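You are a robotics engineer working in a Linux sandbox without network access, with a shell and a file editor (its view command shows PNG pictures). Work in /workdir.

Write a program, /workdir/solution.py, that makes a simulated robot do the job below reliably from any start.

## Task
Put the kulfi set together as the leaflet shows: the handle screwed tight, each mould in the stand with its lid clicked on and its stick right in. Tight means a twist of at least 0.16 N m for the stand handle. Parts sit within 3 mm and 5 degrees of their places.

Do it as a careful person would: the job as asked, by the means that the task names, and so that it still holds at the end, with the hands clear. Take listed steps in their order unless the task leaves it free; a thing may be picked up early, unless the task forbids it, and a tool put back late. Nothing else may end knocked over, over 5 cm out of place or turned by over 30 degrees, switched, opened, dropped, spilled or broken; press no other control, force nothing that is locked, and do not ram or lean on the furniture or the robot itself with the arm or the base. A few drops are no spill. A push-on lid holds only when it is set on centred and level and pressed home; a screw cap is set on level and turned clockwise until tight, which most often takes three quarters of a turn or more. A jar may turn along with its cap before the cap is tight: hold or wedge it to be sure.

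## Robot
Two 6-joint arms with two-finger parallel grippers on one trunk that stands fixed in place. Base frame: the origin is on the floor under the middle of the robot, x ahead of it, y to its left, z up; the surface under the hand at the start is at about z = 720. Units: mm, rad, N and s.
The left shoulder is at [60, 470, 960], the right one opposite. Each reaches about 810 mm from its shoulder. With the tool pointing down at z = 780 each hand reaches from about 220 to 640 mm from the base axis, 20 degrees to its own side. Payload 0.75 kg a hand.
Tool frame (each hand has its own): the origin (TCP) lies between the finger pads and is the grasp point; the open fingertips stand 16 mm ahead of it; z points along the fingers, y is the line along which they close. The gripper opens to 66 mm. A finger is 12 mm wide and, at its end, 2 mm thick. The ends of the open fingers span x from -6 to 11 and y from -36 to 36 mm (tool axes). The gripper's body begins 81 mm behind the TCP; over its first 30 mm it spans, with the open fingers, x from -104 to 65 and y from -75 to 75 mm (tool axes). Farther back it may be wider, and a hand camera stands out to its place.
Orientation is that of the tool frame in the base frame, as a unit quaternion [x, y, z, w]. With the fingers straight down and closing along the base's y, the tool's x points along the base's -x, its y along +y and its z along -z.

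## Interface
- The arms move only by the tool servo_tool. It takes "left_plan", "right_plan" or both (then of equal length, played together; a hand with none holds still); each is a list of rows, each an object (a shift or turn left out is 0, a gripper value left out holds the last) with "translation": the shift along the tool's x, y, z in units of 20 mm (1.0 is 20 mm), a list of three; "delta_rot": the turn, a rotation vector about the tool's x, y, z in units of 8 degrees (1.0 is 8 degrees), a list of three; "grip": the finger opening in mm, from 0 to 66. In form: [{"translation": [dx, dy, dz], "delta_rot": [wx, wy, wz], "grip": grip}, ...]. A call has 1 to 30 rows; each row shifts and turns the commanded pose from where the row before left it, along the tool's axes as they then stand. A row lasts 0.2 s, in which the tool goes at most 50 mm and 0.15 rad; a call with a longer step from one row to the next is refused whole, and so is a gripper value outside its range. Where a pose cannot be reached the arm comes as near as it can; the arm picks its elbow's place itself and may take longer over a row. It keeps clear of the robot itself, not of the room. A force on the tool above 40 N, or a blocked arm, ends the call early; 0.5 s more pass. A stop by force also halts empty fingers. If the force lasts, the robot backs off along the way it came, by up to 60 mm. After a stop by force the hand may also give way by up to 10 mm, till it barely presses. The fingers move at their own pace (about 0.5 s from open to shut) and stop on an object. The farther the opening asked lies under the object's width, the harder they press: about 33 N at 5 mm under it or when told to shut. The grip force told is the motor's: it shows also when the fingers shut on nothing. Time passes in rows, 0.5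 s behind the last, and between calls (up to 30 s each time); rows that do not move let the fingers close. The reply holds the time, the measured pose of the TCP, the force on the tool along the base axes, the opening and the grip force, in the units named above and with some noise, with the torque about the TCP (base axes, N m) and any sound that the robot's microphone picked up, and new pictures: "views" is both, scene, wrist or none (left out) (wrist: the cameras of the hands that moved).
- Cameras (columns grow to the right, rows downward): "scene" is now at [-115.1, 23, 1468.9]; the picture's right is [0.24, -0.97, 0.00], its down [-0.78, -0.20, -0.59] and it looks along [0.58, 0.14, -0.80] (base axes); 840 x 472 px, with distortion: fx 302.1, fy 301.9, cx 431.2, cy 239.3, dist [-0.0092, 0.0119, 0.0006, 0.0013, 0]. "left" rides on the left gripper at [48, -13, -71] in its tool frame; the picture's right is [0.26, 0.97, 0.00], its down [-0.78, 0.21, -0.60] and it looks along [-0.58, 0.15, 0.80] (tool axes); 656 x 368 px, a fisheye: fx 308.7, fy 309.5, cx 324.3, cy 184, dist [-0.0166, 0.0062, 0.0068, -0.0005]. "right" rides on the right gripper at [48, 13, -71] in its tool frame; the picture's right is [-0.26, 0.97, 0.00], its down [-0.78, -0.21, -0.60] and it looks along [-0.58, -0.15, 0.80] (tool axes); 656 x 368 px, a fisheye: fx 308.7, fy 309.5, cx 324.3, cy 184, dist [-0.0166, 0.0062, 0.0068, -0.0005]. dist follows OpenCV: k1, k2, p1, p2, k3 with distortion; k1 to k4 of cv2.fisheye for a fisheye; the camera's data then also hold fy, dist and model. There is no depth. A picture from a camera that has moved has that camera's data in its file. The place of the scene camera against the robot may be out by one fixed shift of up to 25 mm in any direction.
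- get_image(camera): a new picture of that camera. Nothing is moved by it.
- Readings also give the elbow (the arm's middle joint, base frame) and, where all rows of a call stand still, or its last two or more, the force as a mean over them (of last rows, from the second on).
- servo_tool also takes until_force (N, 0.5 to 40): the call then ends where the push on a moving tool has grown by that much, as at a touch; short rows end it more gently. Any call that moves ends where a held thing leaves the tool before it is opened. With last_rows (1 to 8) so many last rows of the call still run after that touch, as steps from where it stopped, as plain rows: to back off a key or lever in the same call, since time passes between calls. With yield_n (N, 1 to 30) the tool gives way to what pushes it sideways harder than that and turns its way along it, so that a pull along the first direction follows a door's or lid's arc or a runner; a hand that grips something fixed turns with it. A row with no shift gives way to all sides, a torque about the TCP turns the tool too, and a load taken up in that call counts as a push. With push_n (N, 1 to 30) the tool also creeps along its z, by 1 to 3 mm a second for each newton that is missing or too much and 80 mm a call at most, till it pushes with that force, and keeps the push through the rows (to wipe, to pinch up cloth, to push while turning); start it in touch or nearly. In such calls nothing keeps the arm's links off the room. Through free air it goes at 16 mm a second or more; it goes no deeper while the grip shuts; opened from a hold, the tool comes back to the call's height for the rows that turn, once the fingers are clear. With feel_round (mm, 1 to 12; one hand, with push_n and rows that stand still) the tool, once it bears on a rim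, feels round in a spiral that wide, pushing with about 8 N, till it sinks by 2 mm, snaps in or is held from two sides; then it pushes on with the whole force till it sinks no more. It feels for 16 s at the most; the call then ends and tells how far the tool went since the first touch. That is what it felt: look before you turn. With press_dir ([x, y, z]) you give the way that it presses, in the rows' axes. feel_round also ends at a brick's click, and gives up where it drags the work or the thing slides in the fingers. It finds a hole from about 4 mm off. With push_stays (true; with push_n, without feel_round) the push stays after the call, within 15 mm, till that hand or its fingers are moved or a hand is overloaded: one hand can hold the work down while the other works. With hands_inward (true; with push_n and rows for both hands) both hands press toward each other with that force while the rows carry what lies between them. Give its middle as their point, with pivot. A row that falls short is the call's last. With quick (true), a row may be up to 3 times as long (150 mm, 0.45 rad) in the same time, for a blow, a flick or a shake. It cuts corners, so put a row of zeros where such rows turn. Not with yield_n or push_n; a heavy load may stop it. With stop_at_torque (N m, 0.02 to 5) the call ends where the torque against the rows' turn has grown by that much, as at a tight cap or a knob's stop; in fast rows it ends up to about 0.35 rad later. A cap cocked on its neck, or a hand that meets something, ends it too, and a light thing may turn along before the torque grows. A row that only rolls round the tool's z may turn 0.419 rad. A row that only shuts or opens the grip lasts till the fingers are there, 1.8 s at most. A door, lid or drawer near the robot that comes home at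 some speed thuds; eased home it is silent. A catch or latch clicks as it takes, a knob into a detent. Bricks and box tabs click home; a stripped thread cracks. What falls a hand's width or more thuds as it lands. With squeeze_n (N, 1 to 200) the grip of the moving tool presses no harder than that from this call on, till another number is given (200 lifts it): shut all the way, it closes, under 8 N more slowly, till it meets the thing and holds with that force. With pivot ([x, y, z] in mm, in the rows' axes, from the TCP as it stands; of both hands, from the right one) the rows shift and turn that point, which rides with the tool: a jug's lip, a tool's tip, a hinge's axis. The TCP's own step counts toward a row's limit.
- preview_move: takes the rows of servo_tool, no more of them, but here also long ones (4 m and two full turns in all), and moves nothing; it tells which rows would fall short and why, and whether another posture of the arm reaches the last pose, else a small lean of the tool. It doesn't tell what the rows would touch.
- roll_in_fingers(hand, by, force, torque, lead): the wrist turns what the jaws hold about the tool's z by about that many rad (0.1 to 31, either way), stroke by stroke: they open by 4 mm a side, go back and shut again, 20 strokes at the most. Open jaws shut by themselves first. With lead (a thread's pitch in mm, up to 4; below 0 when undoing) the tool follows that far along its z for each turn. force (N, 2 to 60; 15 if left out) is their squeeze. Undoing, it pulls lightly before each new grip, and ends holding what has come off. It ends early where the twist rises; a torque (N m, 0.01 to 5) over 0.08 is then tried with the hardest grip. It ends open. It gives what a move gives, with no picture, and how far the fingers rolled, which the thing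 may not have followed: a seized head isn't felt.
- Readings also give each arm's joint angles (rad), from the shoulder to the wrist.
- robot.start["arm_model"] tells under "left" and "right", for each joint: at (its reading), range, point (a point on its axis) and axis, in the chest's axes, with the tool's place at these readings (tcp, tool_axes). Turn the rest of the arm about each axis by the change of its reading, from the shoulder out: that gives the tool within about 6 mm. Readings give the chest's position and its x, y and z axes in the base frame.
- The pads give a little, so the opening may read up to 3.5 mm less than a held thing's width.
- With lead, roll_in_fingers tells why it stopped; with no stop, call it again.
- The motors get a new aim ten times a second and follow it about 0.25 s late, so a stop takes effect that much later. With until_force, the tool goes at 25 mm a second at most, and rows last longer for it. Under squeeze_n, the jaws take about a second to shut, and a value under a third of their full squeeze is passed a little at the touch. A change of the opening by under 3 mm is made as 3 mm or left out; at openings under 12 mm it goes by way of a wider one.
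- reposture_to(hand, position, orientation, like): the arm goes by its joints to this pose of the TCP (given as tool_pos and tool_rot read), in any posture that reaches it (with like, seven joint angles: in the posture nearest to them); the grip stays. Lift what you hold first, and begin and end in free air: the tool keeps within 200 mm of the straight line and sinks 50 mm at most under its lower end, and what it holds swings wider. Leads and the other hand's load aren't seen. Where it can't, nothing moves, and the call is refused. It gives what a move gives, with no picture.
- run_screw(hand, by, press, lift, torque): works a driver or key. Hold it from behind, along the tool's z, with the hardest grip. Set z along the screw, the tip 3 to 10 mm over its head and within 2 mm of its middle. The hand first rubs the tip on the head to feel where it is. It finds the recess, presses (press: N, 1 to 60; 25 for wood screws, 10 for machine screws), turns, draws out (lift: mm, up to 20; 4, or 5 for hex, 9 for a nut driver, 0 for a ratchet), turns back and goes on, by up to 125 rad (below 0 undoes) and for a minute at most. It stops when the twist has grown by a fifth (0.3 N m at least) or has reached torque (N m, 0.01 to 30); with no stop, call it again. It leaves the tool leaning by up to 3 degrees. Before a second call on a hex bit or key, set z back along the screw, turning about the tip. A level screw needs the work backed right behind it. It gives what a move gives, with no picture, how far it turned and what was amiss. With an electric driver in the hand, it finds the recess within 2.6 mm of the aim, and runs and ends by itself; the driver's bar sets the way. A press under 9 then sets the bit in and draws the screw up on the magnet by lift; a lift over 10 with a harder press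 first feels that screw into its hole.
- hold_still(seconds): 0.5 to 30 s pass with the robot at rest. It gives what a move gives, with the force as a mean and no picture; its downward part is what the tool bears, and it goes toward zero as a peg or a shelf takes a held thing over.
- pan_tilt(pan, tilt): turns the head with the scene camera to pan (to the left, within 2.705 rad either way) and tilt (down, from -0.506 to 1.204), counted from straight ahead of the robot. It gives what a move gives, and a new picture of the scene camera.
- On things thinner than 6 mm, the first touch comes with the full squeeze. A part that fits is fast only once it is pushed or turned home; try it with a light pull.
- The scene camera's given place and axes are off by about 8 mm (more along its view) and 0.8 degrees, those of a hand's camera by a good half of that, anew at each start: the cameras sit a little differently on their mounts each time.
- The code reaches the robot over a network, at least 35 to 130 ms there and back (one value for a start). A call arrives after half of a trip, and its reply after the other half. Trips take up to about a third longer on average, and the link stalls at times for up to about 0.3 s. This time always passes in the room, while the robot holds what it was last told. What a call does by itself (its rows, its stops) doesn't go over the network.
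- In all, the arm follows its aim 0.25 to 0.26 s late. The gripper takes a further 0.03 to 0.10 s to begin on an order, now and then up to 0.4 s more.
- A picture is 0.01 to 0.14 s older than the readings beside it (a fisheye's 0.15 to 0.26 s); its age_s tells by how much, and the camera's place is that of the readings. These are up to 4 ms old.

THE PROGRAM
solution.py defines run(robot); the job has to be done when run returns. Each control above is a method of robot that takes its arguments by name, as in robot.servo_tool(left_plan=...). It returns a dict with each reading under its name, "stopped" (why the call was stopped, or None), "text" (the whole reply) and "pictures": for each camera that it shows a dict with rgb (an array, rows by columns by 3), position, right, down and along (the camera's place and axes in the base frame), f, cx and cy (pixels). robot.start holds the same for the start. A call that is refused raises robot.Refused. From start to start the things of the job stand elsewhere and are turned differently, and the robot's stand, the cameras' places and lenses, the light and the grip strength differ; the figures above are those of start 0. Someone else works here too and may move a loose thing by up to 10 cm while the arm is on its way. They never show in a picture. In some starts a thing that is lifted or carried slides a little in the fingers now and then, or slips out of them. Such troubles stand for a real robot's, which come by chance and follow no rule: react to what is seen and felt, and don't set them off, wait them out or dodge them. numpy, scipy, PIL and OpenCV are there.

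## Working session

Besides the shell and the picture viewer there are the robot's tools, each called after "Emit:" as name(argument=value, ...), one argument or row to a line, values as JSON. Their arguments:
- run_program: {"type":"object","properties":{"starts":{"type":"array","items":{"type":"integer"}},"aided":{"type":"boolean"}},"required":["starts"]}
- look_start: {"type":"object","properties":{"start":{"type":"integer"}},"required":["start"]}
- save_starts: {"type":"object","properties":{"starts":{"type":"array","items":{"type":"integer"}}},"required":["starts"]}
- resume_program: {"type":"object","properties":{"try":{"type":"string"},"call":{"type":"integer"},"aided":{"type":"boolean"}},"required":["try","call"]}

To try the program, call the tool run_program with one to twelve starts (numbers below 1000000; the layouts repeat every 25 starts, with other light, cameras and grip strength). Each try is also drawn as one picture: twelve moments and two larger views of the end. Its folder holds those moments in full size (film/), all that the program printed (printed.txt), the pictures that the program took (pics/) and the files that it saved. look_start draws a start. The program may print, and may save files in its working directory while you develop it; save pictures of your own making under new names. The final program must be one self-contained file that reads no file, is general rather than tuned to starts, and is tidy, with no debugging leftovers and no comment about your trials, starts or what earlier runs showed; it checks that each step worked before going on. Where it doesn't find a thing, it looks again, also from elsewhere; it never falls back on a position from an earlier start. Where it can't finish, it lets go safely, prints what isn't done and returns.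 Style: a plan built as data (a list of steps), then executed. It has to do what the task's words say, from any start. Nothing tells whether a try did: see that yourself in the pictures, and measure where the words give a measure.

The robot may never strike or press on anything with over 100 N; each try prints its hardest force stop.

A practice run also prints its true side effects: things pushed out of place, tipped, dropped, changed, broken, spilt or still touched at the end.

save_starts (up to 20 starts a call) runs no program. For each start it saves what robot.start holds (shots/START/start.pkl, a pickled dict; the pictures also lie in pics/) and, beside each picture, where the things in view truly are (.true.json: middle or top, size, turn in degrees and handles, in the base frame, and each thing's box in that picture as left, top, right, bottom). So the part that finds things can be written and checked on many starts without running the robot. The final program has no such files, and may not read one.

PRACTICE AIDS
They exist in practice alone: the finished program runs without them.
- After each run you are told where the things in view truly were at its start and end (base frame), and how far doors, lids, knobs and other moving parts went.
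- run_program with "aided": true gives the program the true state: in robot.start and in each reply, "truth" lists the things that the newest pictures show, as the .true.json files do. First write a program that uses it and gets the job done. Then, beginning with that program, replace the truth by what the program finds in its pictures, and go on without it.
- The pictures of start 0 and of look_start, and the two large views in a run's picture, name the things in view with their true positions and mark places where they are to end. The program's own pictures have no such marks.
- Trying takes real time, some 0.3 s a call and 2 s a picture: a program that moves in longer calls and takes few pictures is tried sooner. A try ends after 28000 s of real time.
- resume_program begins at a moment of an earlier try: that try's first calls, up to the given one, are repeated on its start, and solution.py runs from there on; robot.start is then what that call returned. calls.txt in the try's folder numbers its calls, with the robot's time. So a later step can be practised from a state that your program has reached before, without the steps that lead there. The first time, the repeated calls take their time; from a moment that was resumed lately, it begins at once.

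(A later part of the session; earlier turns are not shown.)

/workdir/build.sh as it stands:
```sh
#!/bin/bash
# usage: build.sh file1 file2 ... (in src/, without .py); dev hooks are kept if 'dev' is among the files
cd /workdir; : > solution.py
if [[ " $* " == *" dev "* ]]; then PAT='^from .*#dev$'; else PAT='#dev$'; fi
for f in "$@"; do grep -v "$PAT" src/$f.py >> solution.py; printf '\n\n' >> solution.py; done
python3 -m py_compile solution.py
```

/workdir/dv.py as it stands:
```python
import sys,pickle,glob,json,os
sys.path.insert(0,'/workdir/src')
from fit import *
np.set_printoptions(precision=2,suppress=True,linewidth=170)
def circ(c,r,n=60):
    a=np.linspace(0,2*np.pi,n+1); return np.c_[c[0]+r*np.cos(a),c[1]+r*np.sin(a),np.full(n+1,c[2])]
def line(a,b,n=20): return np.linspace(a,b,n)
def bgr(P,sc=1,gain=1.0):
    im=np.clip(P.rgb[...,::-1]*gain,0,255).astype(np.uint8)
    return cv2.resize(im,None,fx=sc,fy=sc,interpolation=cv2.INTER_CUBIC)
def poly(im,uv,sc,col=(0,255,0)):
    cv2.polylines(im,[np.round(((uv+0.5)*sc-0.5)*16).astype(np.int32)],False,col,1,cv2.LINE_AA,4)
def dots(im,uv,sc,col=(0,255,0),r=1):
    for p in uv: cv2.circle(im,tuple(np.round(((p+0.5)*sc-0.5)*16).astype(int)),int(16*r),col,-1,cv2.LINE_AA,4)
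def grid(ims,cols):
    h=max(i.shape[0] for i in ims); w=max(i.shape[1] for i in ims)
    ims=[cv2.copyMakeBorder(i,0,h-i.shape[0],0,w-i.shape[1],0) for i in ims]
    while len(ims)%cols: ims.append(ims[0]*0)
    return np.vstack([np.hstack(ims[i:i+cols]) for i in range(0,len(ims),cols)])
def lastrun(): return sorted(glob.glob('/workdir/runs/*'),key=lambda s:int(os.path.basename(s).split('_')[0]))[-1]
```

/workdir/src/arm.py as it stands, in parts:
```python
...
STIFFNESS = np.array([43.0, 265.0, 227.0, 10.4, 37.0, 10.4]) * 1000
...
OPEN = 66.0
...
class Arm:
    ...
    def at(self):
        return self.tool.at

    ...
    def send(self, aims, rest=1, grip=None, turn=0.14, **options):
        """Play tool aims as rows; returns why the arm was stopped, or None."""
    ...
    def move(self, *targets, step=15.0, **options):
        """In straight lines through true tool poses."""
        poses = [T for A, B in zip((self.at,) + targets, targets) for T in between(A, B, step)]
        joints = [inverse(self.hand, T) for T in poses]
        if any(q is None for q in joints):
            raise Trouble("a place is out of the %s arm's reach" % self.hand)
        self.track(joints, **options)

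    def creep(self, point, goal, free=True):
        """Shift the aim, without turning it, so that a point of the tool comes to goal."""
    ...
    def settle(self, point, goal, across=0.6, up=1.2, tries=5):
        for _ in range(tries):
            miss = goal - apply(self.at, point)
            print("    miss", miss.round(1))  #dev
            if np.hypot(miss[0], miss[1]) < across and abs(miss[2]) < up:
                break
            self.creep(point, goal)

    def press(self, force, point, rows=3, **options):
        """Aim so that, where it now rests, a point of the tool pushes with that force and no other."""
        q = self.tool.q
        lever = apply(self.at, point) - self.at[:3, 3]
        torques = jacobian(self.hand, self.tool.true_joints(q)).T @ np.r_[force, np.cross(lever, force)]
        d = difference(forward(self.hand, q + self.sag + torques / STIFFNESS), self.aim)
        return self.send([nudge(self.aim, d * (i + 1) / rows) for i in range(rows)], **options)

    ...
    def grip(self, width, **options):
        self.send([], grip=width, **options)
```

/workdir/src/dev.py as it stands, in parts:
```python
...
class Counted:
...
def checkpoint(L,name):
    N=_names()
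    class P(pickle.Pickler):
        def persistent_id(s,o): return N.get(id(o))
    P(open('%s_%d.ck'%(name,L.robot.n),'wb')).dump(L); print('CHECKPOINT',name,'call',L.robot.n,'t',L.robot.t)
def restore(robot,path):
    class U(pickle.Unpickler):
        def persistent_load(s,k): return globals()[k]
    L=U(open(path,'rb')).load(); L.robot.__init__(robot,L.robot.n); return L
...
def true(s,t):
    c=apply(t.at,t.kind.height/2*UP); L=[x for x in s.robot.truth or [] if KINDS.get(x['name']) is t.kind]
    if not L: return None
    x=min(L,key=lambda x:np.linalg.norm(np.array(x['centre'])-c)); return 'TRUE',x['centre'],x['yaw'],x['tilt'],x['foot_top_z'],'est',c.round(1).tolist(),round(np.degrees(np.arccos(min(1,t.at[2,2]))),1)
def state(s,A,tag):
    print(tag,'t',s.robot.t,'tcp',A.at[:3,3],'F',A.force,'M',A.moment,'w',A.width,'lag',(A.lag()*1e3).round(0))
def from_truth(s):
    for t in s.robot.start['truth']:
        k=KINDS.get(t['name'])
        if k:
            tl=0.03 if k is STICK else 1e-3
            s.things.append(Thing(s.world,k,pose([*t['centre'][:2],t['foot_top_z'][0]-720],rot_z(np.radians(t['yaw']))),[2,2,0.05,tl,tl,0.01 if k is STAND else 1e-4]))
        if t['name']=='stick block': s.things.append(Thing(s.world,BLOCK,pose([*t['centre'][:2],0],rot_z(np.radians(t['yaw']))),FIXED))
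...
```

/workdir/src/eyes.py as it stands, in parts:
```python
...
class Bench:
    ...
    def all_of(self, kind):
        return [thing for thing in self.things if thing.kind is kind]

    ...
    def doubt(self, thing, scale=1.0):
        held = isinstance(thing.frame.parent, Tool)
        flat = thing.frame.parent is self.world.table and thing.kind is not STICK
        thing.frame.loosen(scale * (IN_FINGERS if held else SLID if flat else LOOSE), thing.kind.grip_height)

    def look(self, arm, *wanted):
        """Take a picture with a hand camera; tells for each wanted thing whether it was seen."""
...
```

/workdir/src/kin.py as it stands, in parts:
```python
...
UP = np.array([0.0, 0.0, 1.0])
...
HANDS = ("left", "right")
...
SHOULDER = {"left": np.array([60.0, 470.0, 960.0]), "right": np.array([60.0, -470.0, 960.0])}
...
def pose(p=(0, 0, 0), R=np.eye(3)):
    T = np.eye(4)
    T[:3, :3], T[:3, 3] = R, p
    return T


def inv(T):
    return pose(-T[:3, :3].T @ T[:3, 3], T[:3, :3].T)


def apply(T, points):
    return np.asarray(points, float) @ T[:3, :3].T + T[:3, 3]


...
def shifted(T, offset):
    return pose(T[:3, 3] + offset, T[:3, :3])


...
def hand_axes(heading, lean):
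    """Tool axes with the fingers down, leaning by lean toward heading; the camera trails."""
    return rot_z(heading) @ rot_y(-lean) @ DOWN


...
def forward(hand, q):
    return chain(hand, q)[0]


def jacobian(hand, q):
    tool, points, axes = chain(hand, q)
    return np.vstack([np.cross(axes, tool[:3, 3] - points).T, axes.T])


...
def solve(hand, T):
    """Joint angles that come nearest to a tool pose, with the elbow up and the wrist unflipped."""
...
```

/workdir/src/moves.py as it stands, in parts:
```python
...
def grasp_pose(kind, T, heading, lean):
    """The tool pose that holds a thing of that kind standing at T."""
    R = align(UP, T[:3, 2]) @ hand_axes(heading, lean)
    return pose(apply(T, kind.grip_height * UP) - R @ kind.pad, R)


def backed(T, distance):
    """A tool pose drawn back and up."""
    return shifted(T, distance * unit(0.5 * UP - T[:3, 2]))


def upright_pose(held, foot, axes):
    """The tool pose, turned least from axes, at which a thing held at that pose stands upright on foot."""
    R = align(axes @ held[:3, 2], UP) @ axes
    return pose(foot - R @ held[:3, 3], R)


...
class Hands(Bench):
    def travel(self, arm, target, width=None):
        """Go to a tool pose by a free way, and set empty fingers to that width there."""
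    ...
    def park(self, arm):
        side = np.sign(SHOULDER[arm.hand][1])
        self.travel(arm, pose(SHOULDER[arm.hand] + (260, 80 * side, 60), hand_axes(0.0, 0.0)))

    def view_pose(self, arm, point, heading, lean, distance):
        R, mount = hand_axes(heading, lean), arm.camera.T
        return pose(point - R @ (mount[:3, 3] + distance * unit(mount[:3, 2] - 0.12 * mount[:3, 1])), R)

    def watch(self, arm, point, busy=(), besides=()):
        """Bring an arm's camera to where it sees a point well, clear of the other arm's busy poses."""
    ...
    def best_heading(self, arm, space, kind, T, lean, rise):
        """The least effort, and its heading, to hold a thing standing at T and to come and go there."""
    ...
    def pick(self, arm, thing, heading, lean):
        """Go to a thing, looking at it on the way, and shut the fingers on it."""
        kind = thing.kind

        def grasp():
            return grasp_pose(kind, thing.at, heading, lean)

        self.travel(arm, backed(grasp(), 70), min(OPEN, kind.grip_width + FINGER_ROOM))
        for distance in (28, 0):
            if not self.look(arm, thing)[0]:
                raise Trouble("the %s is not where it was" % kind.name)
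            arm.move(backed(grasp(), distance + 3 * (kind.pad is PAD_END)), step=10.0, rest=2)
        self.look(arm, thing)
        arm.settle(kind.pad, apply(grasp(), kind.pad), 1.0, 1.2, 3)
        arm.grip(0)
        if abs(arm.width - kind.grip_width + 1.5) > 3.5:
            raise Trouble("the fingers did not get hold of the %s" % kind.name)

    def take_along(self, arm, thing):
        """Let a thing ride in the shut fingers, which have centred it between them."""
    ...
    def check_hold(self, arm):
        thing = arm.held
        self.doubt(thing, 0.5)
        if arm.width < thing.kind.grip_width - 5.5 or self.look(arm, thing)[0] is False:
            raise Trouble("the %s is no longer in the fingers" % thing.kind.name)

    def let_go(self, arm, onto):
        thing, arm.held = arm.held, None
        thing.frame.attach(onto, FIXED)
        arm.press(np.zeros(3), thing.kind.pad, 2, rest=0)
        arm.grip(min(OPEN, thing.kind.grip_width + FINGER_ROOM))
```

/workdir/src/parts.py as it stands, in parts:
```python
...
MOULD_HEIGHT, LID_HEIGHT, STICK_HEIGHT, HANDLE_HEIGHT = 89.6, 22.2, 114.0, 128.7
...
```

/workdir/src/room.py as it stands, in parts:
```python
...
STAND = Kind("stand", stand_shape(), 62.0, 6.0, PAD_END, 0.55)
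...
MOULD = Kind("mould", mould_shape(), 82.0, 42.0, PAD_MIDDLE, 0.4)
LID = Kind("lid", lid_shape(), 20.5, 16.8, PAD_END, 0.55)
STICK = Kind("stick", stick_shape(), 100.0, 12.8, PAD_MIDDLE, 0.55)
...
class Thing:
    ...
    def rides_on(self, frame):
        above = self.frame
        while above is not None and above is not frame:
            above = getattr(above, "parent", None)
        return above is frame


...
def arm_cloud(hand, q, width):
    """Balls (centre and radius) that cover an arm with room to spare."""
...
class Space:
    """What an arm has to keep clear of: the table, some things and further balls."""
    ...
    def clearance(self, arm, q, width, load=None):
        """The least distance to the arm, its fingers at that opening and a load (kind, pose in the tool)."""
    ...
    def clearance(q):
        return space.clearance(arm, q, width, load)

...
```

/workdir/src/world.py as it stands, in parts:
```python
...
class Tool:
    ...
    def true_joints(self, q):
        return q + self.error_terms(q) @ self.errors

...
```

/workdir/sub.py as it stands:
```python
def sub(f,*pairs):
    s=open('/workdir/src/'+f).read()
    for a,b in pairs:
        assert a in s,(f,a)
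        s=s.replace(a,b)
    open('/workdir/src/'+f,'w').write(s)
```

```bash
cd /workdir && python3 - <<'E'
from sub import sub
sub('moves.py',('''    def view_pose(''','''    def make_room(self, arm, *poses):
        """Park the other arm if it is in the way of these tool poses."""
        other = self.other(arm)
        space = Space([], [arm_cloud(other.hand, other.tool.true_joints(other.tool.q), other.width)])
        if min(space.clearance(arm, solve(arm.hand, T), OPEN) for T in poses) < 0:
            self.park(other)

    def view_pose('''),
('''        self.travel(arm, backed(grasp(), 70), min''','''        self.make_room(arm, grasp(), backed(grasp(), 70))
        self.travel(arm, backed(grasp(), 70), min'''))
E
cat > src/exp7.py <<'E'
def run(robot):
    L=restore(robot,'/workdir/runs/014_start0/m_58.ck'); A,B=L.arms; S=L.all_of(STAND)[0]
    near=lambda ts:min(ts,key=lambda t:np.linalg.norm(t.at[:3,3]-SHOULDER['left']))
    def transfer(t,base,entry,depth,lean,rise):
        c,h1=L.best_heading(A,L.space(without=[t]),t.kind,t.at,lean,rise); goal=lambda z:apply(base.at,entry)+z*UP
        c2,h2=L.best_heading(A,L.space(without=[t,base]),t.kind,pose(goal(-depth)),lean,depth+15); print('PLAN',t.kind.name,c,h1,c2,h2)
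        L.pick(A,t,h1,lean); L.state(A,'picked'); L.take_along(A,t); L.look(A,t); print(L.true(t))
        A.move(shifted(A.at,rise*UP),rest=2); L.check_hold(A); print(L.true(t))
        ax=hand_axes(h2,lean); L.travel(A,upright_pose(t.frame.T,goal(22),ax)); L.doubt(t,0.5); L.look(A,t,base)
        L.watch(B,goal(3),[grasp_pose(t.kind,pose(goal(-depth)),h2,lean),grasp_pose(t.kind,pose(goal(10)),h2,lean)],[t]); L.look(B,t,base); print(L.true(t))
        A.move(upright_pose(t.frame.T,goal(11),ax),step=5); L.look(B,t,base); L.look(A,t,base)
        A.settle(t.frame.T[:3,3],goal(4),tries=2); L.look(B,t,base); A.settle(t.frame.T[:3,3],goal(2),0.7,1.5); print(L.true(t)); checkpoint(L,t.kind.name)
        for z in [z for z in (-1,-4,-7,-11,-16,-24,-32,-40,-50,-60,-68,-74,-80) if z>-depth-2]:
            A.creep(t.frame.T[:3,3],goal(z),free=False); m=t.at[:3,3]-goal(0); print(z,'foot',m,end=' '); L.state(A,'')
            if m[2]>z+2.2: break
        L.doubt(t,0.5); L.doubt(S); L.look(B,t,base); print(L.true(t))
    def push(t,base,Fs):
        for F in Fs:
            A.press(-F*UP,t.kind.pad); L.state(A,'press %d'%F); L.doubt(t,0.5); L.doubt(S); L.look(B,t,base); print('   rel',apply(inv(base.at),t.at[:3,3]),L.true(t))
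    def away(t,base):
        L.let_go(A,base.frame); A.move(backed(A.at,60),rest=2); L.doubt(t); L.doubt(S); L.look(B,t,base); L.look(A,t,base); print('   DONE rel',apply(inv(base.at),t.at[:3,3]),L.true(t),L.true(S))
    M=[m for m in L.all_of(MOULD) if m.rides_on(S.frame)][0]
    D=near(L.all_of(LID)); transfer(D,M,MOULD_HEIGHT*UP,10,0.25,25); push(D,M,(4,8,13,19,25,31)); away(D,M); checkpoint(L,'l')
    K=near(L.all_of(STICK)); transfer(K,D,LID_HEIGHT*UP,74,0.7,50); push(K,D,(4,8,13,19,25)); away(K,D)
    checkpoint(L,'one')
E
sed -i "s/round(np.degrees(np.arccos(min(1,t.at\[2,2\]))),1)/round(float(np.degrees(np.arccos(min(1,t.at[2,2])))),1)/" src/dev.py
./build.sh kin cam fit shapes parts world arm room eyes moves dev exp7
```

```text
(no output)
```

Emit:
resume_program(
  try="014_start0",
  call=58,
  aided=true,
)

```text
start 0: the program ran to its end; ended at 198 s after 94 calls; force stops 0; side effects: none; picture: runs/015_start0/film.png
truly, at the start (base frame, mm): kulfi stand middle [466.0, 189.0, 754.0], turned -113.0 degrees; kulfi mould middle [270.0, 291.0, 765.0], turned 1.0 degrees; kulfi stick middle [603.0, 35.0, 785.0], turned -121.0 degrees; kulfi mould middle [276.0, 373.0, 765.0], turned 137.0 degrees; kulfi stick middle [578.0, -8.0, 785.0], turned -121.0 degrees; kulfi mould middle [392.0, 331.0, 765.0], turned -141.0 degrees; kulfi stick middle [552.0, -51.0, 785.0], turned -121.0 degrees; kulfi mould middle [349.0, 504.0, 765.0], turned 122.0 degrees; kulfi stick middle [525.0, -92.0, 785.0], turned -121.0 degrees; mould lid middle [269.0, 37.0, 731.0], turned -55.0 degrees; mould lid middle [286.0, -73.0, 731.0], turned -88.0 degrees; mould lid middle [400.0, 4.0, 731.0], turned -97.0 degrees; mould lid middle [412.0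, -134.0, 731.0], turned -80.0 degrees; stand handle middle [540.0, 377.0, 785.0], turned -69.0 degrees; stick block middle [565.0, -28.0, 740.0], turned -121.0 degrees
truly, at the end (base frame, mm): kulfi stand middle [466.0, 189.0, 754.0], turned -113.0 degrees; kulfi mould middle [270.0, 291.0, 765.0], turned 1.0 degrees; kulfi stick middle [451.0, 254.0, 813.0], turned 165.0 degrees; kulfi mould middle [444.0, 245.0, 776.0], turned -157.0 degrees; kulfi stick middle [578.0, -8.0, 785.0], turned -121.0 degrees; kulfi mould middle [392.0, 331.0, 765.0], turned -141.0 degrees; kulfi stick middle [552.0, -51.0, 785.0], turned -121.0 degrees; kulfi mould middle [349.0, 504.0, 765.0], turned 122.0 degrees; kulfi stick middle [525.0, -92.0, 785.0], turned -121.0 degrees; mould lid middle [451.0, 255.0, 820.0], turned 38.0 degrees; mould lid middle [286.0, -73.0, 731.0], turned -88.0 degrees; mould lid middle [400.0, 4.0, 731.0], turned -97.0 degrees; mould lid middle [412.0, -134.0, 731.0], turned -80.0 degrees; stand handle middle [540.0, 377.0, 785.0], turned -69.0 degrees; stick block middle [565.0, -28.0, 740.0], turned -121.0 degrees; leaflet middle [800.0, 110.0, 853.0], turned -87.0 degrees
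 0.45 -0.44 -9.39]  t 183.7 tcp [438.5  248.82 923.44] F [ 4.8 -2.   1.7] M [0.01 0.14 0.02] w 11.5 lag [-1. 13.  8.  8. -3.  6.]
-16 foot [  1.16  -0.08 -13.61]  t 184.9 tcp [438.5  249.33 919.2 ] F [ 2.5 -1.2  2.6] M [0.02 0.18 0.04] w 11.5 lag [ 2. 19.  7.  6. -1.  6.]
  look 137 right stand n657 s0.71 x2; stick n55 s0.87 x4; lid n131 s0.82 x2 | 
('TRUE', [443.0, 244.0, 871.0], 124.0, 2, [814.0, 929.0], 'est', [440.2, 249.5, 873.5], 1.6)
press 4 t 186.6 tcp [440.65 252.82 915.79] F [ 8.5 -4.3 -0.4] M [-0.06  0.17 -0.01] w 11.5 lag [ 0.  6.  2. 10.  2.  1.]
  look 139 right stand n657 s0.71 x2; stick n53 s0.85 x5; lid!! n129 s0.57 x93 | 
   rel [6.42 1.66 4.87] ('TRUE', [446.0, 247.0, 868.0], 125.0, 1, [811.0, 925.0], 'est', [443.0, 254.0, 870.1], 1.4)
press 8 t 188.3 tcp [442.91 258.68 911.37] F [-4.6 -1.1 -0.1] M [-0.28  0.03  0.11] w 11.5 lag [ 4. 13.  6. 18. -8. -1.]
  look 141 right stand n658 s0.71 x2; stick n56 s0.85 x5; lid!! n137 s0.14 x1 | 
   rel [13.72  6.62  0.51] ('TRUE', [447.0, 252.0, 864.0], 126.0, 3, [807.0, 921.0], 'est', [445.8, 261.1, 865.7], 1.6)
press 13 t 190.0 tcp [447.26 265.19 906.84] F [-2.7 -1.8  9.1] M [-0.46  0.15  0.07] w 11.5 lag [  7.  21.  14.  32. -14.  -4.]
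  look 143 right stand n660 s0.70 x3; stick n53 s0.82 x8; lid!! n135 s0.12 x4 | 
   rel [23.07 11.51 -4.18] ('TRUE', [450.0, 258.0, 860.0], 127.0, 6, [802.0, 917.0], 'est', [450.1, 269.2, 860.9], 3.0)
press 19 t 191.7 tcp [453.99 271.16 901.91] F [-2.8 -3.  11.5] M [-0.75  0.13  0.17] w 12.2 lag [ 12.  34.  18.  42. -10.  -5.]
  look 145 right stand n660 s0.70 x3; stick n52 s0.81 x25; lid!! n137 s0.20 x18 | 
   rel [36.83 14.64 -7.73] ('TRUE', [455.0, 263.0, 856.0], 136.0, 12, [799.0, 914.0], 'est', [458.3, 277.7, 857.1], 5.7)
press 25 t 193.5 tcp [462.33 273.13 898.25] F [ 1.2 -6.7 16.9] M [-0.87  0.14  0.16] w 12.6 lag [19. 46. 25. 49. -9. -7.]
  look 147 right stand n660 s0.69 x3; stick!! n53 s0.74 x72; lid!! n137 s0.22 x20 | 
   rel [ 52.79   9.13 -10.13] ('TRUE', [461.0, 264.0, 854.0], 145.0, 18, [797.0, 911.0], 'est', [470.0, 281.3, 854.1], 9.6)
  look 151 right stand n659 s0.71 x2; stick!! n82 s0.15 x8; lid!! n139 s0.23 x21 | 
  look 152 left stand n473 s0.71 x8; stick!! n60 s0.14 x14; lid!! n96 s0.12 x0 | 
   DONE rel [ 52.86   9.06 -10.18] ('TRUE', [451.0, 254.0, 813.0], 165.0, 16, [756.0, 870.0], 'est', [470.0, 280.9, 854.0], 9.6) ('TRUE', [466.0, 189.0, 754.0], -113.0, 0, [720.0, 788.0], 'est', [463.8, 194.1, 755.3], 0.2)
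CHECKPOINT one call 152 t 197.9
```

```bash
cd /workdir; cut -c1-170 runs/015_start0/printed.txt
```

```text
PLAN lid 0.30688099214643993 -2.1668257434164238 9.484388019068638e-33 -0.5300480064366974
  look 62 left lid n141 s0.86 x6 | 
  look 64 left lid n136 s0.82 x2 | 
  look 66 left lid n122 s0.70 x3 | 
    miss [-3.   0.4 -3. ]
    miss [-0.1 -1.3  0.5]
    miss [ 0.2 -0.   0.3]
picked t 101.5 tcp [269.59  37.6  753.3 ] F [ 1.8 -1.9  1.8] M [-0.03  0.08  0.04] w 15.8 lag [-4.  2.  8. -8. -4.  6.]
  look 70 left lid n101 s0.63 x1 | 
('TRUE', [269.0, 37.0, 731.0], -55.0, 0, [720.0, 742.0], 'est', [268.8, 36.5, 731.2], 0.6)
  look 72 left lid n103 s0.63 x0 | 
('TRUE', [267.0, 40.0, 751.0], -56.0, 1, [739.0, 762.0], 'est', [267.5, 40.1, 750.9], 1.1)
  look 74 left stand n314 s0.68 x6; mould n43 s0.73 x8; lid!! n103 s0.54 x0 | 
  look 76 right stand n706 s0.67 x13; mould n113 s0.58 x4; lid n97 s0.73 x6 | 
('TRUE', [441.0, 241.0, 852.0], 38.0, 1, [841.0, 864.0], 'est', [439.0, 243.5, 852.1], 1.3)
  look 78 right stand n716 s0.67 x7; mould n73 s0.58 x3; lid n96 s0.72 x3 | 
  look 79 left stand n351 s0.67 x4; mould n22 s0.44 x7; lid!! n103 s0.51 x10 | 
    miss [ 0.6  2.1 -8.4]
    miss [ 0.5 -0.6  0.6]
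  look 82 right stand n716 s0.67 x6; mould n37 s0.51 x16; lid n97 s0.74 x3 | 
    miss [ 0.9 -0.6 -0.7]
    miss [ 0.1 -0.2 -1.1]
('TRUE', [442.0, 245.0, 832.0], 39.0, 0, [821.0, 844.0], 'est', [441.5, 247.3, 832.1], 0.6)
CHECKPOINT lid call 83 t 120.4
-1 foot [ 0.62 -0.23 -0.74]  t 121.4 tcp [440.56 248.02 851.2 ] F [-5.2  1.8  1.7] M [0.06 0.16 0.02] w 15.8 lag [ 5. 13. -5.  4. -0. -7.]
-4 foot [ 0.58 -0.31 -4.67]  t 122.6 tcp [440.22 248.13 847.24] F [ 1.2 -1.1  4.2] M [0.09 0.13 0.07] w 15.8 lag [ 6. 11.  8.  5.  0. -6.]
-7 foot [ 0.76  0.05 -7.04]  t 123.6 tcp [440.43 248.47 844.87] F [ 0.4 -1.4  3.8] M [0.09 0.17 0.1 ] w 15.8 lag [ 5. 11.  8.  5. -1. -6.]
-11 foot [  0.58  -0.7  -10.11]  t 124.8 tcp [440.12 247.66 841.81] F [0.4 1.4 5.4] M [ 0.15  0.2  -0.03] w 15.8 lag [ -5.  14.   7.   4.  -1. -13.]
  look 88 right stand n719 s0.67 x5; lid n96 s0.76 x1 | 
('TRUE', [444.0, 243.0, 820.0], 39.0, 1, [808.0, 831.0], 'est', [442.1, 246.3, 818.9], 1.7)
press 4 t 126.4 tcp [439.7  247.91 841.65] F [ 0.7 -1.4  1.9] M [-0.05 -0.1  -0.03] w 15.8 lag [ 0.  7.  5. -1.  4. -0.]
  look 90 right stand n718 s0.67 x3; lid n94 s0.70 x2 | 
   rel [ 0.84  1.6  79.72] ('TRUE', [443.0, 244.0, 819.0], 39.0, 1, [808.0, 831.0], 'est', [441.6, 246.4, 819.1], 1.7)
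press 8 t 128.1 tcp [439.66 247.77 841.41] F [ 4.  -2.2  7.2] M [ 0.01  0.14 -0.04] w 15.8 lag [ 0. 13.  9. -2. 13.  2.]
  look 92 right stand n719 s0.68 x2; lid n94 s0.69 x1 | 
   rel [ 1.3   1.84 79.73] ('TRUE', [443.0, 244.0, 819.0], 39.0, 1, [808.0, 830.0], 'est', [441.5, 246.2, 819.1], 1.3)
press 13 t 129.8 tcp [438.99 248.03 841.08] F [ 4.3 -2.9 10.5] M [-0.09 -0.14 -0.04] w 15.8 lag [ 1. 22. 15. -6. 17.  5.]
  look 94 right stand n718 s0.67 x2; lid n93 s0.74 x1 | 
   rel [ 1.93  1.53 79.72] ('TRUE', [442.0, 244.0, 819.0], 39.0, 1, [808.0, 830.0], 'est', [440.8, 246.5, 819.1], 1.5)
press 19 t 131.4 tcp [438.61 248.36 840.86] F [ 4.3 -1.4 14.4] M [-0.2  -0.24 -0.01] w 15.8 lag [-0. 32. 23. -5. 26. -2.]
  look 96 right stand n718 s0.68 x1; lid n91 s0.75 x1 | 
   rel [ 2.28  1.43 79.95] ('TRUE', [442.0, 244.0, 819.0], 39.0, 1, [807.0, 831.0], 'est', [440.5, 246.7, 819.4], 1.7)
  EXTRA 97 {'heard': 'snap'}
press 25 t 133.1 tcp [437.62 249.   840.4 ] F [ 5.9 -2.5 18.8] M [-0.16 -0.22 -0.03] w 15.8 lag [ 0. 41. 31. -7. 30. -0.]
  look 98 right stand n718 s0.69 x1; lid n90 s0.77 x5 | 
   rel [ 2.68  1.15 79.6 ] ('TRUE', [441.0, 245.0, 818.0], 39.0, 3, [806.0, 831.0], 'est', [439.8, 247.1, 819.0], 3.0)
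press 31 t 134.7 tcp [436.74 249.64 840.  ] F [ 7.9 -3.  22.3] M [-0.07 -0.1   0.02] w 15.8 lag [-0. 51. 39. -8. 38.  0.]
  look 100 right stand n719 s0.67 x3; lid n91 s0.73 x3 | 
   rel [ 3.17  1.1  79.72] ('TRUE', [440.0, 245.0, 818.0], 39.0, 3, [805.0, 831.0], 'est', [438.9, 247.7, 819.1], 4.0)
  look 104 right stand n720 s0.65 x1; lid n134 s0.81 x26 | 
  look 105 left stand n500 s0.62 x13; lid n142 s0.82 x13 | 
   DONE rel [-0.37  0.7  78.61] ('TRUE', [444.0, 244.0, 818.0], 39.0, 0, [807.0, 829.0], 'est', [442.4, 247.2, 818.1], 0.3) ('TRUE', [466.0, 189.0, 754.0], -113.0, 0, [72
CHECKPOINT l call 105 t 139.1
PLAN stick 0.6924263257063515 -0.6673995514454284 0.8157065214868986 -2.7090483018266713
  look 109 left stick n53 s0.84 x26 | 
  look 111 left stick n64 s0.79 x12 | 
  look 113 left stick n70 s0.69 x4 | 
    miss [-0.6  0.1  0.9]
picked t 154.3 tcp [603.14  39.72 832.22] F [-12.2  10.3   1.2] M [-0.05 -0.13 -0.01] w 11.2 lag [-0.  5. -2. -4. -8.  2.]
  look 115 left stick n44 s0.73 x1 | 
('TRUE', [604.0, 35.0, 785.0], -121.0, 2, [728.0, 842.0], 'est', [603.8, 40.5, 786.7], 1.9)
  look 117 left stick n47 s0.71 x1 | 
('TRUE', [602.0, 36.0, 822.0], -119.0, 1, [765.0, 879.0], 'est', [601.4, 42.0, 823.7], 2.9)
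  look 120 left stick n47 s0.76 x0 | 
  look 123 right stand n635 s0.71 x10; stick n76 s0.68 x22; lid n139 s0.83 x0 | 
('TRUE', [446.0, 243.0, 909.0], 125.0, 3, [852.0, 967.0], 'est', [442.3, 247.8, 912.0], 2.8)
  look 125 right stand n656 s0.70 x4; stick n70 s0.80 x11; lid n139 s0.82 x0 | 
  look 126 left stick n52 s0.76 x1 | 
    miss [-1.4 -0.2 -8.7]
    miss [-0.2  0.6  1.1]
  look 129 right stand n657 s0.71 x3; stick n70 s0.87 x5; lid n134 s0.81 x0 | 
    miss [ 0.8 -0.4 -2.7]
    miss [-1.   0.3 -2.8]
    miss [-0.4  0.2  0.4]
('TRUE', [443.0, 243.0, 890.0], 125.0, 0, [833.0, 947.0], 'est', [440.3, 248.5, 889.1], 0.7)
CHECKPOINT stick call 131 t 179.4
-1 foot [ 0.8  -0.59  0.26]  t 180.4 tcp [439.6  248.3  933.11] F [ 9.5 -2.9  0.4] M [0.01 0.16 0.03] w 11.5 lag [-3.  1. 12.  7. -4.  6.]
-4 foot [-0.81  0.2  -4.6 ]  t 181.6 tcp [438.07 249.12 928.25] F [ 9.4 -3.4  1. ] M [-0.04  0.17  0.03] w 11.5 lag [ 1.  2.  9.  7. -3.  5.]
-7 foot [ 0.64 -0.17 -5.07]  t 182.6 tcp [438.99 248.86 927.76] F [ 5.1 -1.7  0.7] M [0.02 0.15 0.  ] w 11.5 lag [-0.  9.  8.  6. -4.  5.]
-11 foot [ 0.45 -0.44 -9.39]  t 183.7 tcp [438.5  248.82 923.44] F [ 4.8 -2.   1.7] M [0.01 0.14 0.02] w 11.5 lag [-1. 13.  8.  8. -3.  6.]
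-16 foot [  1.16  -0.08 -13.61]  t 184.9 tcp [438.5  249.33 919.2 ] F [ 2.5 -1.2  2.6] M [0.02 0.18 0.04] w 11.5 lag [ 2. 19.  7.  6. -1.  6.]
  look 137 right stand n657 s0.71 x2; stick n55 s0.87 x4; lid n131 s0.82 x2 | 
('TRUE', [443.0, 244.0, 871.0], 124.0, 2, [814.0, 929.0], 'est', [440.2, 249.5, 873.5], 1.6)
press 4 t 186.6 tcp [440.65 252.82 915.79] F [ 8.5 -4.3 -0.4] M [-0.06  0.17 -0.01] w 11.5 lag [ 0.  6.  2. 10.  2.  1.]
  look 139 right stand n657 s0.71 x2; stick n53 s0.85 x5; lid!! n129 s0.57 x93 | 
   rel [6.42 1.66 4.87] ('TRUE', [446.0, 247.0, 868.0], 125.0, 1, [811.0, 925.0], 'est', [443.0, 254.0, 870.1], 1.4)
press 8 t 188.3 tcp [442.91 258.68 911.37] F [-4.6 -1.1 -0.1] M [-0.28  0.03  0.11] w 11.5 lag [ 4. 13.  6. 18. -8. -1.]
  look 141 right stand n658 s0.71 x2; stick n56 s0.85 x5; lid!! n137 s0.14 x1 | 
   rel [13.72  6.62  0.51] ('TRUE', [447.0, 252.0, 864.0], 126.0, 3, [807.0, 921.0], 'est', [445.8, 261.1, 865.7], 1.6)
press 13 t 190.0 tcp [447.26 265.19 906.84] F [-2.7 -1.8  9.1] M [-0.46  0.15  0.07] w 11.5 lag [  7.  21.  14.  32. -14.  -4.]
  look 143 right stand n660 s0.70 x3; stick n53 s0.82 x8; lid!! n135 s0.12 x4 | 
   rel [23.07 11.51 -4.18] ('TRUE', [450.0, 258.0, 860.0], 127.0, 6, [802.0, 917.0], 'est', [450.1, 269.2, 860.9], 3.0)
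press 19 t 191.7 tcp [453.99 271.16 901.91] F [-2.8 -3.  11.5] M [-0.75  0.13  0.17] w 12.2 lag [ 12.  34.  18.  42. -10.  -5.]
  look 145 right stand n660 s0.70 x3; stick n52 s0.81 x25; lid!! n137 s0.20 x18 | 
   rel [36.83 14.64 -7.73] ('TRUE', [455.0, 263.0, 856.0], 136.0, 12, [799.0, 914.0], 'est', [458.3, 277.7, 857.1], 5.7)
press 25 t 193.5 tcp [462.33 273.13 898.25] F [ 1.2 -6.7 16.9] M [-0.87  0.14  0.16] w 12.6 lag [19. 46. 25. 49. -9. -7.]
  look 147 right stand n660 s0.69 x3; stick!! n53 s0.74 x72; lid!! n137 s0.22 x20 | 
   rel [ 52.79   9.13 -10.13] ('TRUE', [461.0, 264.0, 854.0], 145.0, 18, [797.0, 911.0], 'est', [470.0, 281.3, 854.1], 9.6)
  look 151 right stand n659 s0.71 x2; stick!! n82 s0.15 x8; lid!! n139 s0.23 x21 | 
  look 152 left stand n473 s0.71 x8; stick!! n60 s0.14 x14; lid!! n96 s0.12 x0 | 
   DONE rel [ 52.86   9.06 -10.18] ('TRUE', [451.0, 254.0, 813.0], 165.0, 16, [756.0, 870.0], 'est', [470.0, 280.9, 854.0], 9.6) ('TRUE', [466.0, 189.0, 754.0], -113.0, 0
CHECKPOINT one call 152 t 197.9
```

```bash
cd /workdir
cat > src/exp8.py <<'E'
def run(robot):
    L=Hands(Counted(robot)); L.from_truth(); rng=np.random.default_rng(0); log=[]
    for A,p in zip(L.arms,([520,480,745],[430,-400,745])):
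        A.grip(0); T=pose(p,hand_axes(0.2,0.3)); L.travel(A,shifted(T,60*UP))
        for z in range(10,-30,-5):
            A.move(shifted(T,z*UP),free=False)
            if A.force[2]>9: break
        L.state(A,'down')
        for i in range(24):
            F=rng.uniform(8,32); q=A.tool.q; tau=jacobian(A.hand,q).T@np.r_[rng.normal(size=2)*0.15*F,-F,0,0,0]
            A.send([forward(A.hand,q+A.sag+tau/STIFFNESS+rng.normal(size=6)*[0,0,0,0,0.003,0.008])],rest=3)
            log.append((A.hand,A.tool.q,solve(A.hand,A.aim),A.force,A.moment))
        A.move(shifted(T,90*UP),free=False)
    pickle.dump(log,open('log.pkl','wb'))
E
./build.sh kin cam fit shapes parts world arm room eyes moves dev exp8
cat > t17.py <<'E'
from dv import *
for f in sorted(glob.glob('runs/016_*/log.pkl')+glob.glob('runs/017_*/log.pkl')):
  L=pickle.load(open(f,'rb'))
  for h in HANDS:
    X=np.array([a-q for k,q,a,F,M in L if k==h]); Y=np.array([-jacobian(h,q).T@np.r_[F,M*1000]/1000 for k,q,a,F,M in L if k==h])
    o=[np.polyfit(X[:,j],Y[:,j],1) for j in range(6)]
    print(f,h,'K',np.array(o)[:,0],'off',np.array(o)[:,1],'res',np.array([np.std(Y[:,j]-np.polyval(o[j],X[:,j])) for j in range(6)]),'sd',X.std(0)*1e3)
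E
```

```text
(no output)
```

Emit:
run_program(
  starts=[1,2],
  aided=true,
)

```text
start 1: the program ran to its end; ended at 97 s after 64 calls; force stops 0; side effects: none; picture: runs/016_start1/film.png
truly, at the start (base frame, mm): kulfi stand middle [402.0, 41.0, 754.0], turned -175.0 degrees; kulfi mould middle [354.0, 186.0, 765.0], turned 106.0 degrees; kulfi stick middle [561.0, -151.0, 785.0], turned -111.0 degrees; kulfi mould middle [315.0, 305.0, 765.0], turned -104.0 degrees; kulfi stick middle [543.0, -197.0, 785.0], turned -111.0 degrees; kulfi mould middle [431.0, 241.0, 765.0], turned 71.0 degrees; kulfi stick middle [525.0, -244.0, 785.0], turned -111.0 degrees; kulfi mould middle [376.0, 416.0, 765.0], turned 6.0 degrees; kulfi stick middle [506.0, -289.0, 785.0], turned -111.0 degrees; mould lid middle [256.0, -12.0, 731.0], turned -103.0 degrees; mould lid middle [279.0, -214.0, 731.0], turned -114.0 degrees; mould lid middle [313.0, -126.0, 731.0], turned -82.0 degrees; mould lid middle [401.0, -116.0, 731.0], turned -101.0 degrees; stand handle middle [503.0, 202.0, 785.0], turned -110.0 degrees; stick block middle [535.0, -219.0, 740.0], turned -111.0 degrees
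truly, at the end (base frame, mm): kulfi stand middle [402.0, 41.0, 754.0], turned -175.0 degrees; kulfi mould middle [354.0, 186.0, 765.0], turned 106.0 degrees; kulfi stick middle [561.0, -151.0, 785.0], turned -111.0 degrees; kulfi mould middle [315.0, 305.0, 765.0], turned -104.0 degrees; kulfi stick middle [543.0, -197.0, 785.0], turned -111.0 degrees; kulfi mould middle [431.0, 241.0, 765.0], turned 71.0 degrees; kulfi stick middle [525.0, -244.0, 785.0], turned -111.0 degrees; kulfi mould middle [376.0, 416.0, 765.0], turned 6.0 degrees; kulfi stick middle [506.0, -289.0, 785.0], turned -111.0 degrees; mould lid middle [256.0, -12.0, 731.0], turned -103.0 degrees; mould lid middle [279.0, -214.0, 731.0], turned -114.0 degrees; mould lid middle [313.0, -126.0, 731.0], turned -82.0 degrees; mould lid middle [401.0, -116.0, 731.0], turned -101.0 degrees; stand handle middle [503.0, 202.0, 785.0], turned -110.0 degrees; stick block middle [535.0, -219.0, 740.0], turned -111.0 degrees
down t 11.7 tcp [519.53 475.48 738.35] F [-6.9 -1.6 19.3] M [-0.03  0.66  0.04] w 0.0 lag [  7.  21.   1.  57. -14. -52.]
down t 60.4 tcp [ 429.6 -396.9  739.4] F [-4.1 -0.7 20.5] M [-0.08  0.5  -0.07] w 0.0 lag [ -5.  26.   7. -97. -17.  83.]

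start 2: the program ran to its end; ended at 92 s after 63 calls; force stops 0; side effects: none; picture: runs/016_start2/film.png
truly, at the start (base frame, mm): kulfi stand middle [489.0, -39.0, 754.0], turned 45.0 degrees; kulfi mould middle [306.0, 56.0, 765.0], turned 157.0 degrees; kulfi stick middle [506.0, -232.0, 785.0], turned -76.0 degrees; kulfi mould middle [401.0, 279.0, 765.0], turned 91.0 degrees; kulfi stick middle [518.0, -280.0, 785.0], turned -76.0 degrees; kulfi mould middle [357.0, 114.0, 765.0], turned 83.0 degrees; kulfi stick middle [530.0, -329.0, 785.0], turned -76.0 degrees; kulfi mould middle [505.0, 214.0, 765.0], turned 108.0 degrees; kulfi stick middle [539.0, -377.0, 785.0], turned -76.0 degrees; mould lid middle [292.0, -109.0, 731.0], turned -96.0 degrees; mould lid middle [259.0, -195.0, 731.0], turned -95.0 degrees; mould lid middle [361.0, -182.0, 731.0], turned -86.0 degrees; mould lid middle [344.0, -273.0, 731.0], turned -80.0 degrees; stand handle middle [551.0, 118.0, 785.0], turned -129.0 degrees; stick block middle [523.0, -303.0, 740.0], turned -76.0 degrees
truly, at the end (base frame, mm): kulfi stand middle [489.0, -39.0, 754.0], turned 45.0 degrees; kulfi mould middle [306.0, 56.0, 765.0], turned 157.0 degrees; kulfi stick middle [506.0, -232.0, 785.0], turned -76.0 degrees; kulfi mould middle [401.0, 279.0, 765.0], turned 91.0 degrees; kulfi stick middle [518.0, -280.0, 785.0], turned -76.0 degrees; kulfi mould middle [357.0, 114.0, 765.0], turned 83.0 degrees; kulfi stick middle [530.0, -329.0, 785.0], turned -76.0 degrees; kulfi mould middle [505.0, 214.0, 765.0], turned 108.0 degrees; kulfi stick middle [539.0, -377.0, 785.0], turned -76.0 degrees; mould lid middle [292.0, -109.0, 731.0], turned -96.0 degrees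; mould lid middle [259.0, -195.0, 731.0], turned -95.0 degrees; mould lid middle [361.0, -182.0, 731.0], turned -86.0 degrees; mould lid middle [344.0, -273.0, 731.0], turned -80.0 degrees; stand handle middle [551.0, 118.0, 785.0], turned -129.0 degrees; stick block middle [523.0, -303.0, 740.0], turned -76.0 degrees
down t 10.1 tcp [516.88 475.13 738.08] F [-8.2 -1.2 10.2] M [-0.07  0.25 -0.03] w 0.0 lag [ 10.   9.  -0.  41. -13. -38.]
down t 56.5 tcp [ 430.33 -397.11  739.81] F [-13.8  -2.2  18.2] M [ 0.    0.2  -0.01] w 0.0 lag [ -8.  26.  -6. -54. -21.  50.]
```

```bash
cd /workdir; ls runs | tail -3; python3 t17.py
```

```text
015_start0
016_start1
016_start2
runs/016_start1/log.pkl left K [ 76.92 203.17 197.36  38.52  82.6    2.17] off [-0.37  1.85  0.7  -1.36  0.03  0.12] res [0.34 0.59 1.78 0.23 0.49 0.11] sd [31.32 12.14 10.23 13.43 13.96  6.79]
runs/016_start1/log.pkl right K [ 68.43 202.41 216.24  14.34  73.55  -0.39] off [ 0.91  0.72 -0.35  0.71  0.4  -0.  ] res [0.28 0.78 0.76 0.35 0.4  0.15] sd [29.45  8.85  9.19 19.23 14.64 16.35]
runs/016_start2/log.pkl left K [ 79.41 180.78 221.92  40.98  57.56  -0.19] off [-0.45  2.68 -0.58 -1.43 -0.04  0.1 ] res [0.31 0.89 1.1  0.21 0.42 0.13] sd [31.87 12.48  9.04 14.66 16.83  4.91]
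runs/016_start2/log.pkl right K [ 71.78 179.57 183.8   26.19  86.58   0.46] off [ 0.64  0.92 -0.27  0.74  0.26 -0.05] res [0.33 0.68 1.43 0.32 0.47 0.17] sd [29.38  8.57 10.4  17.96 12.75 13.36]
```

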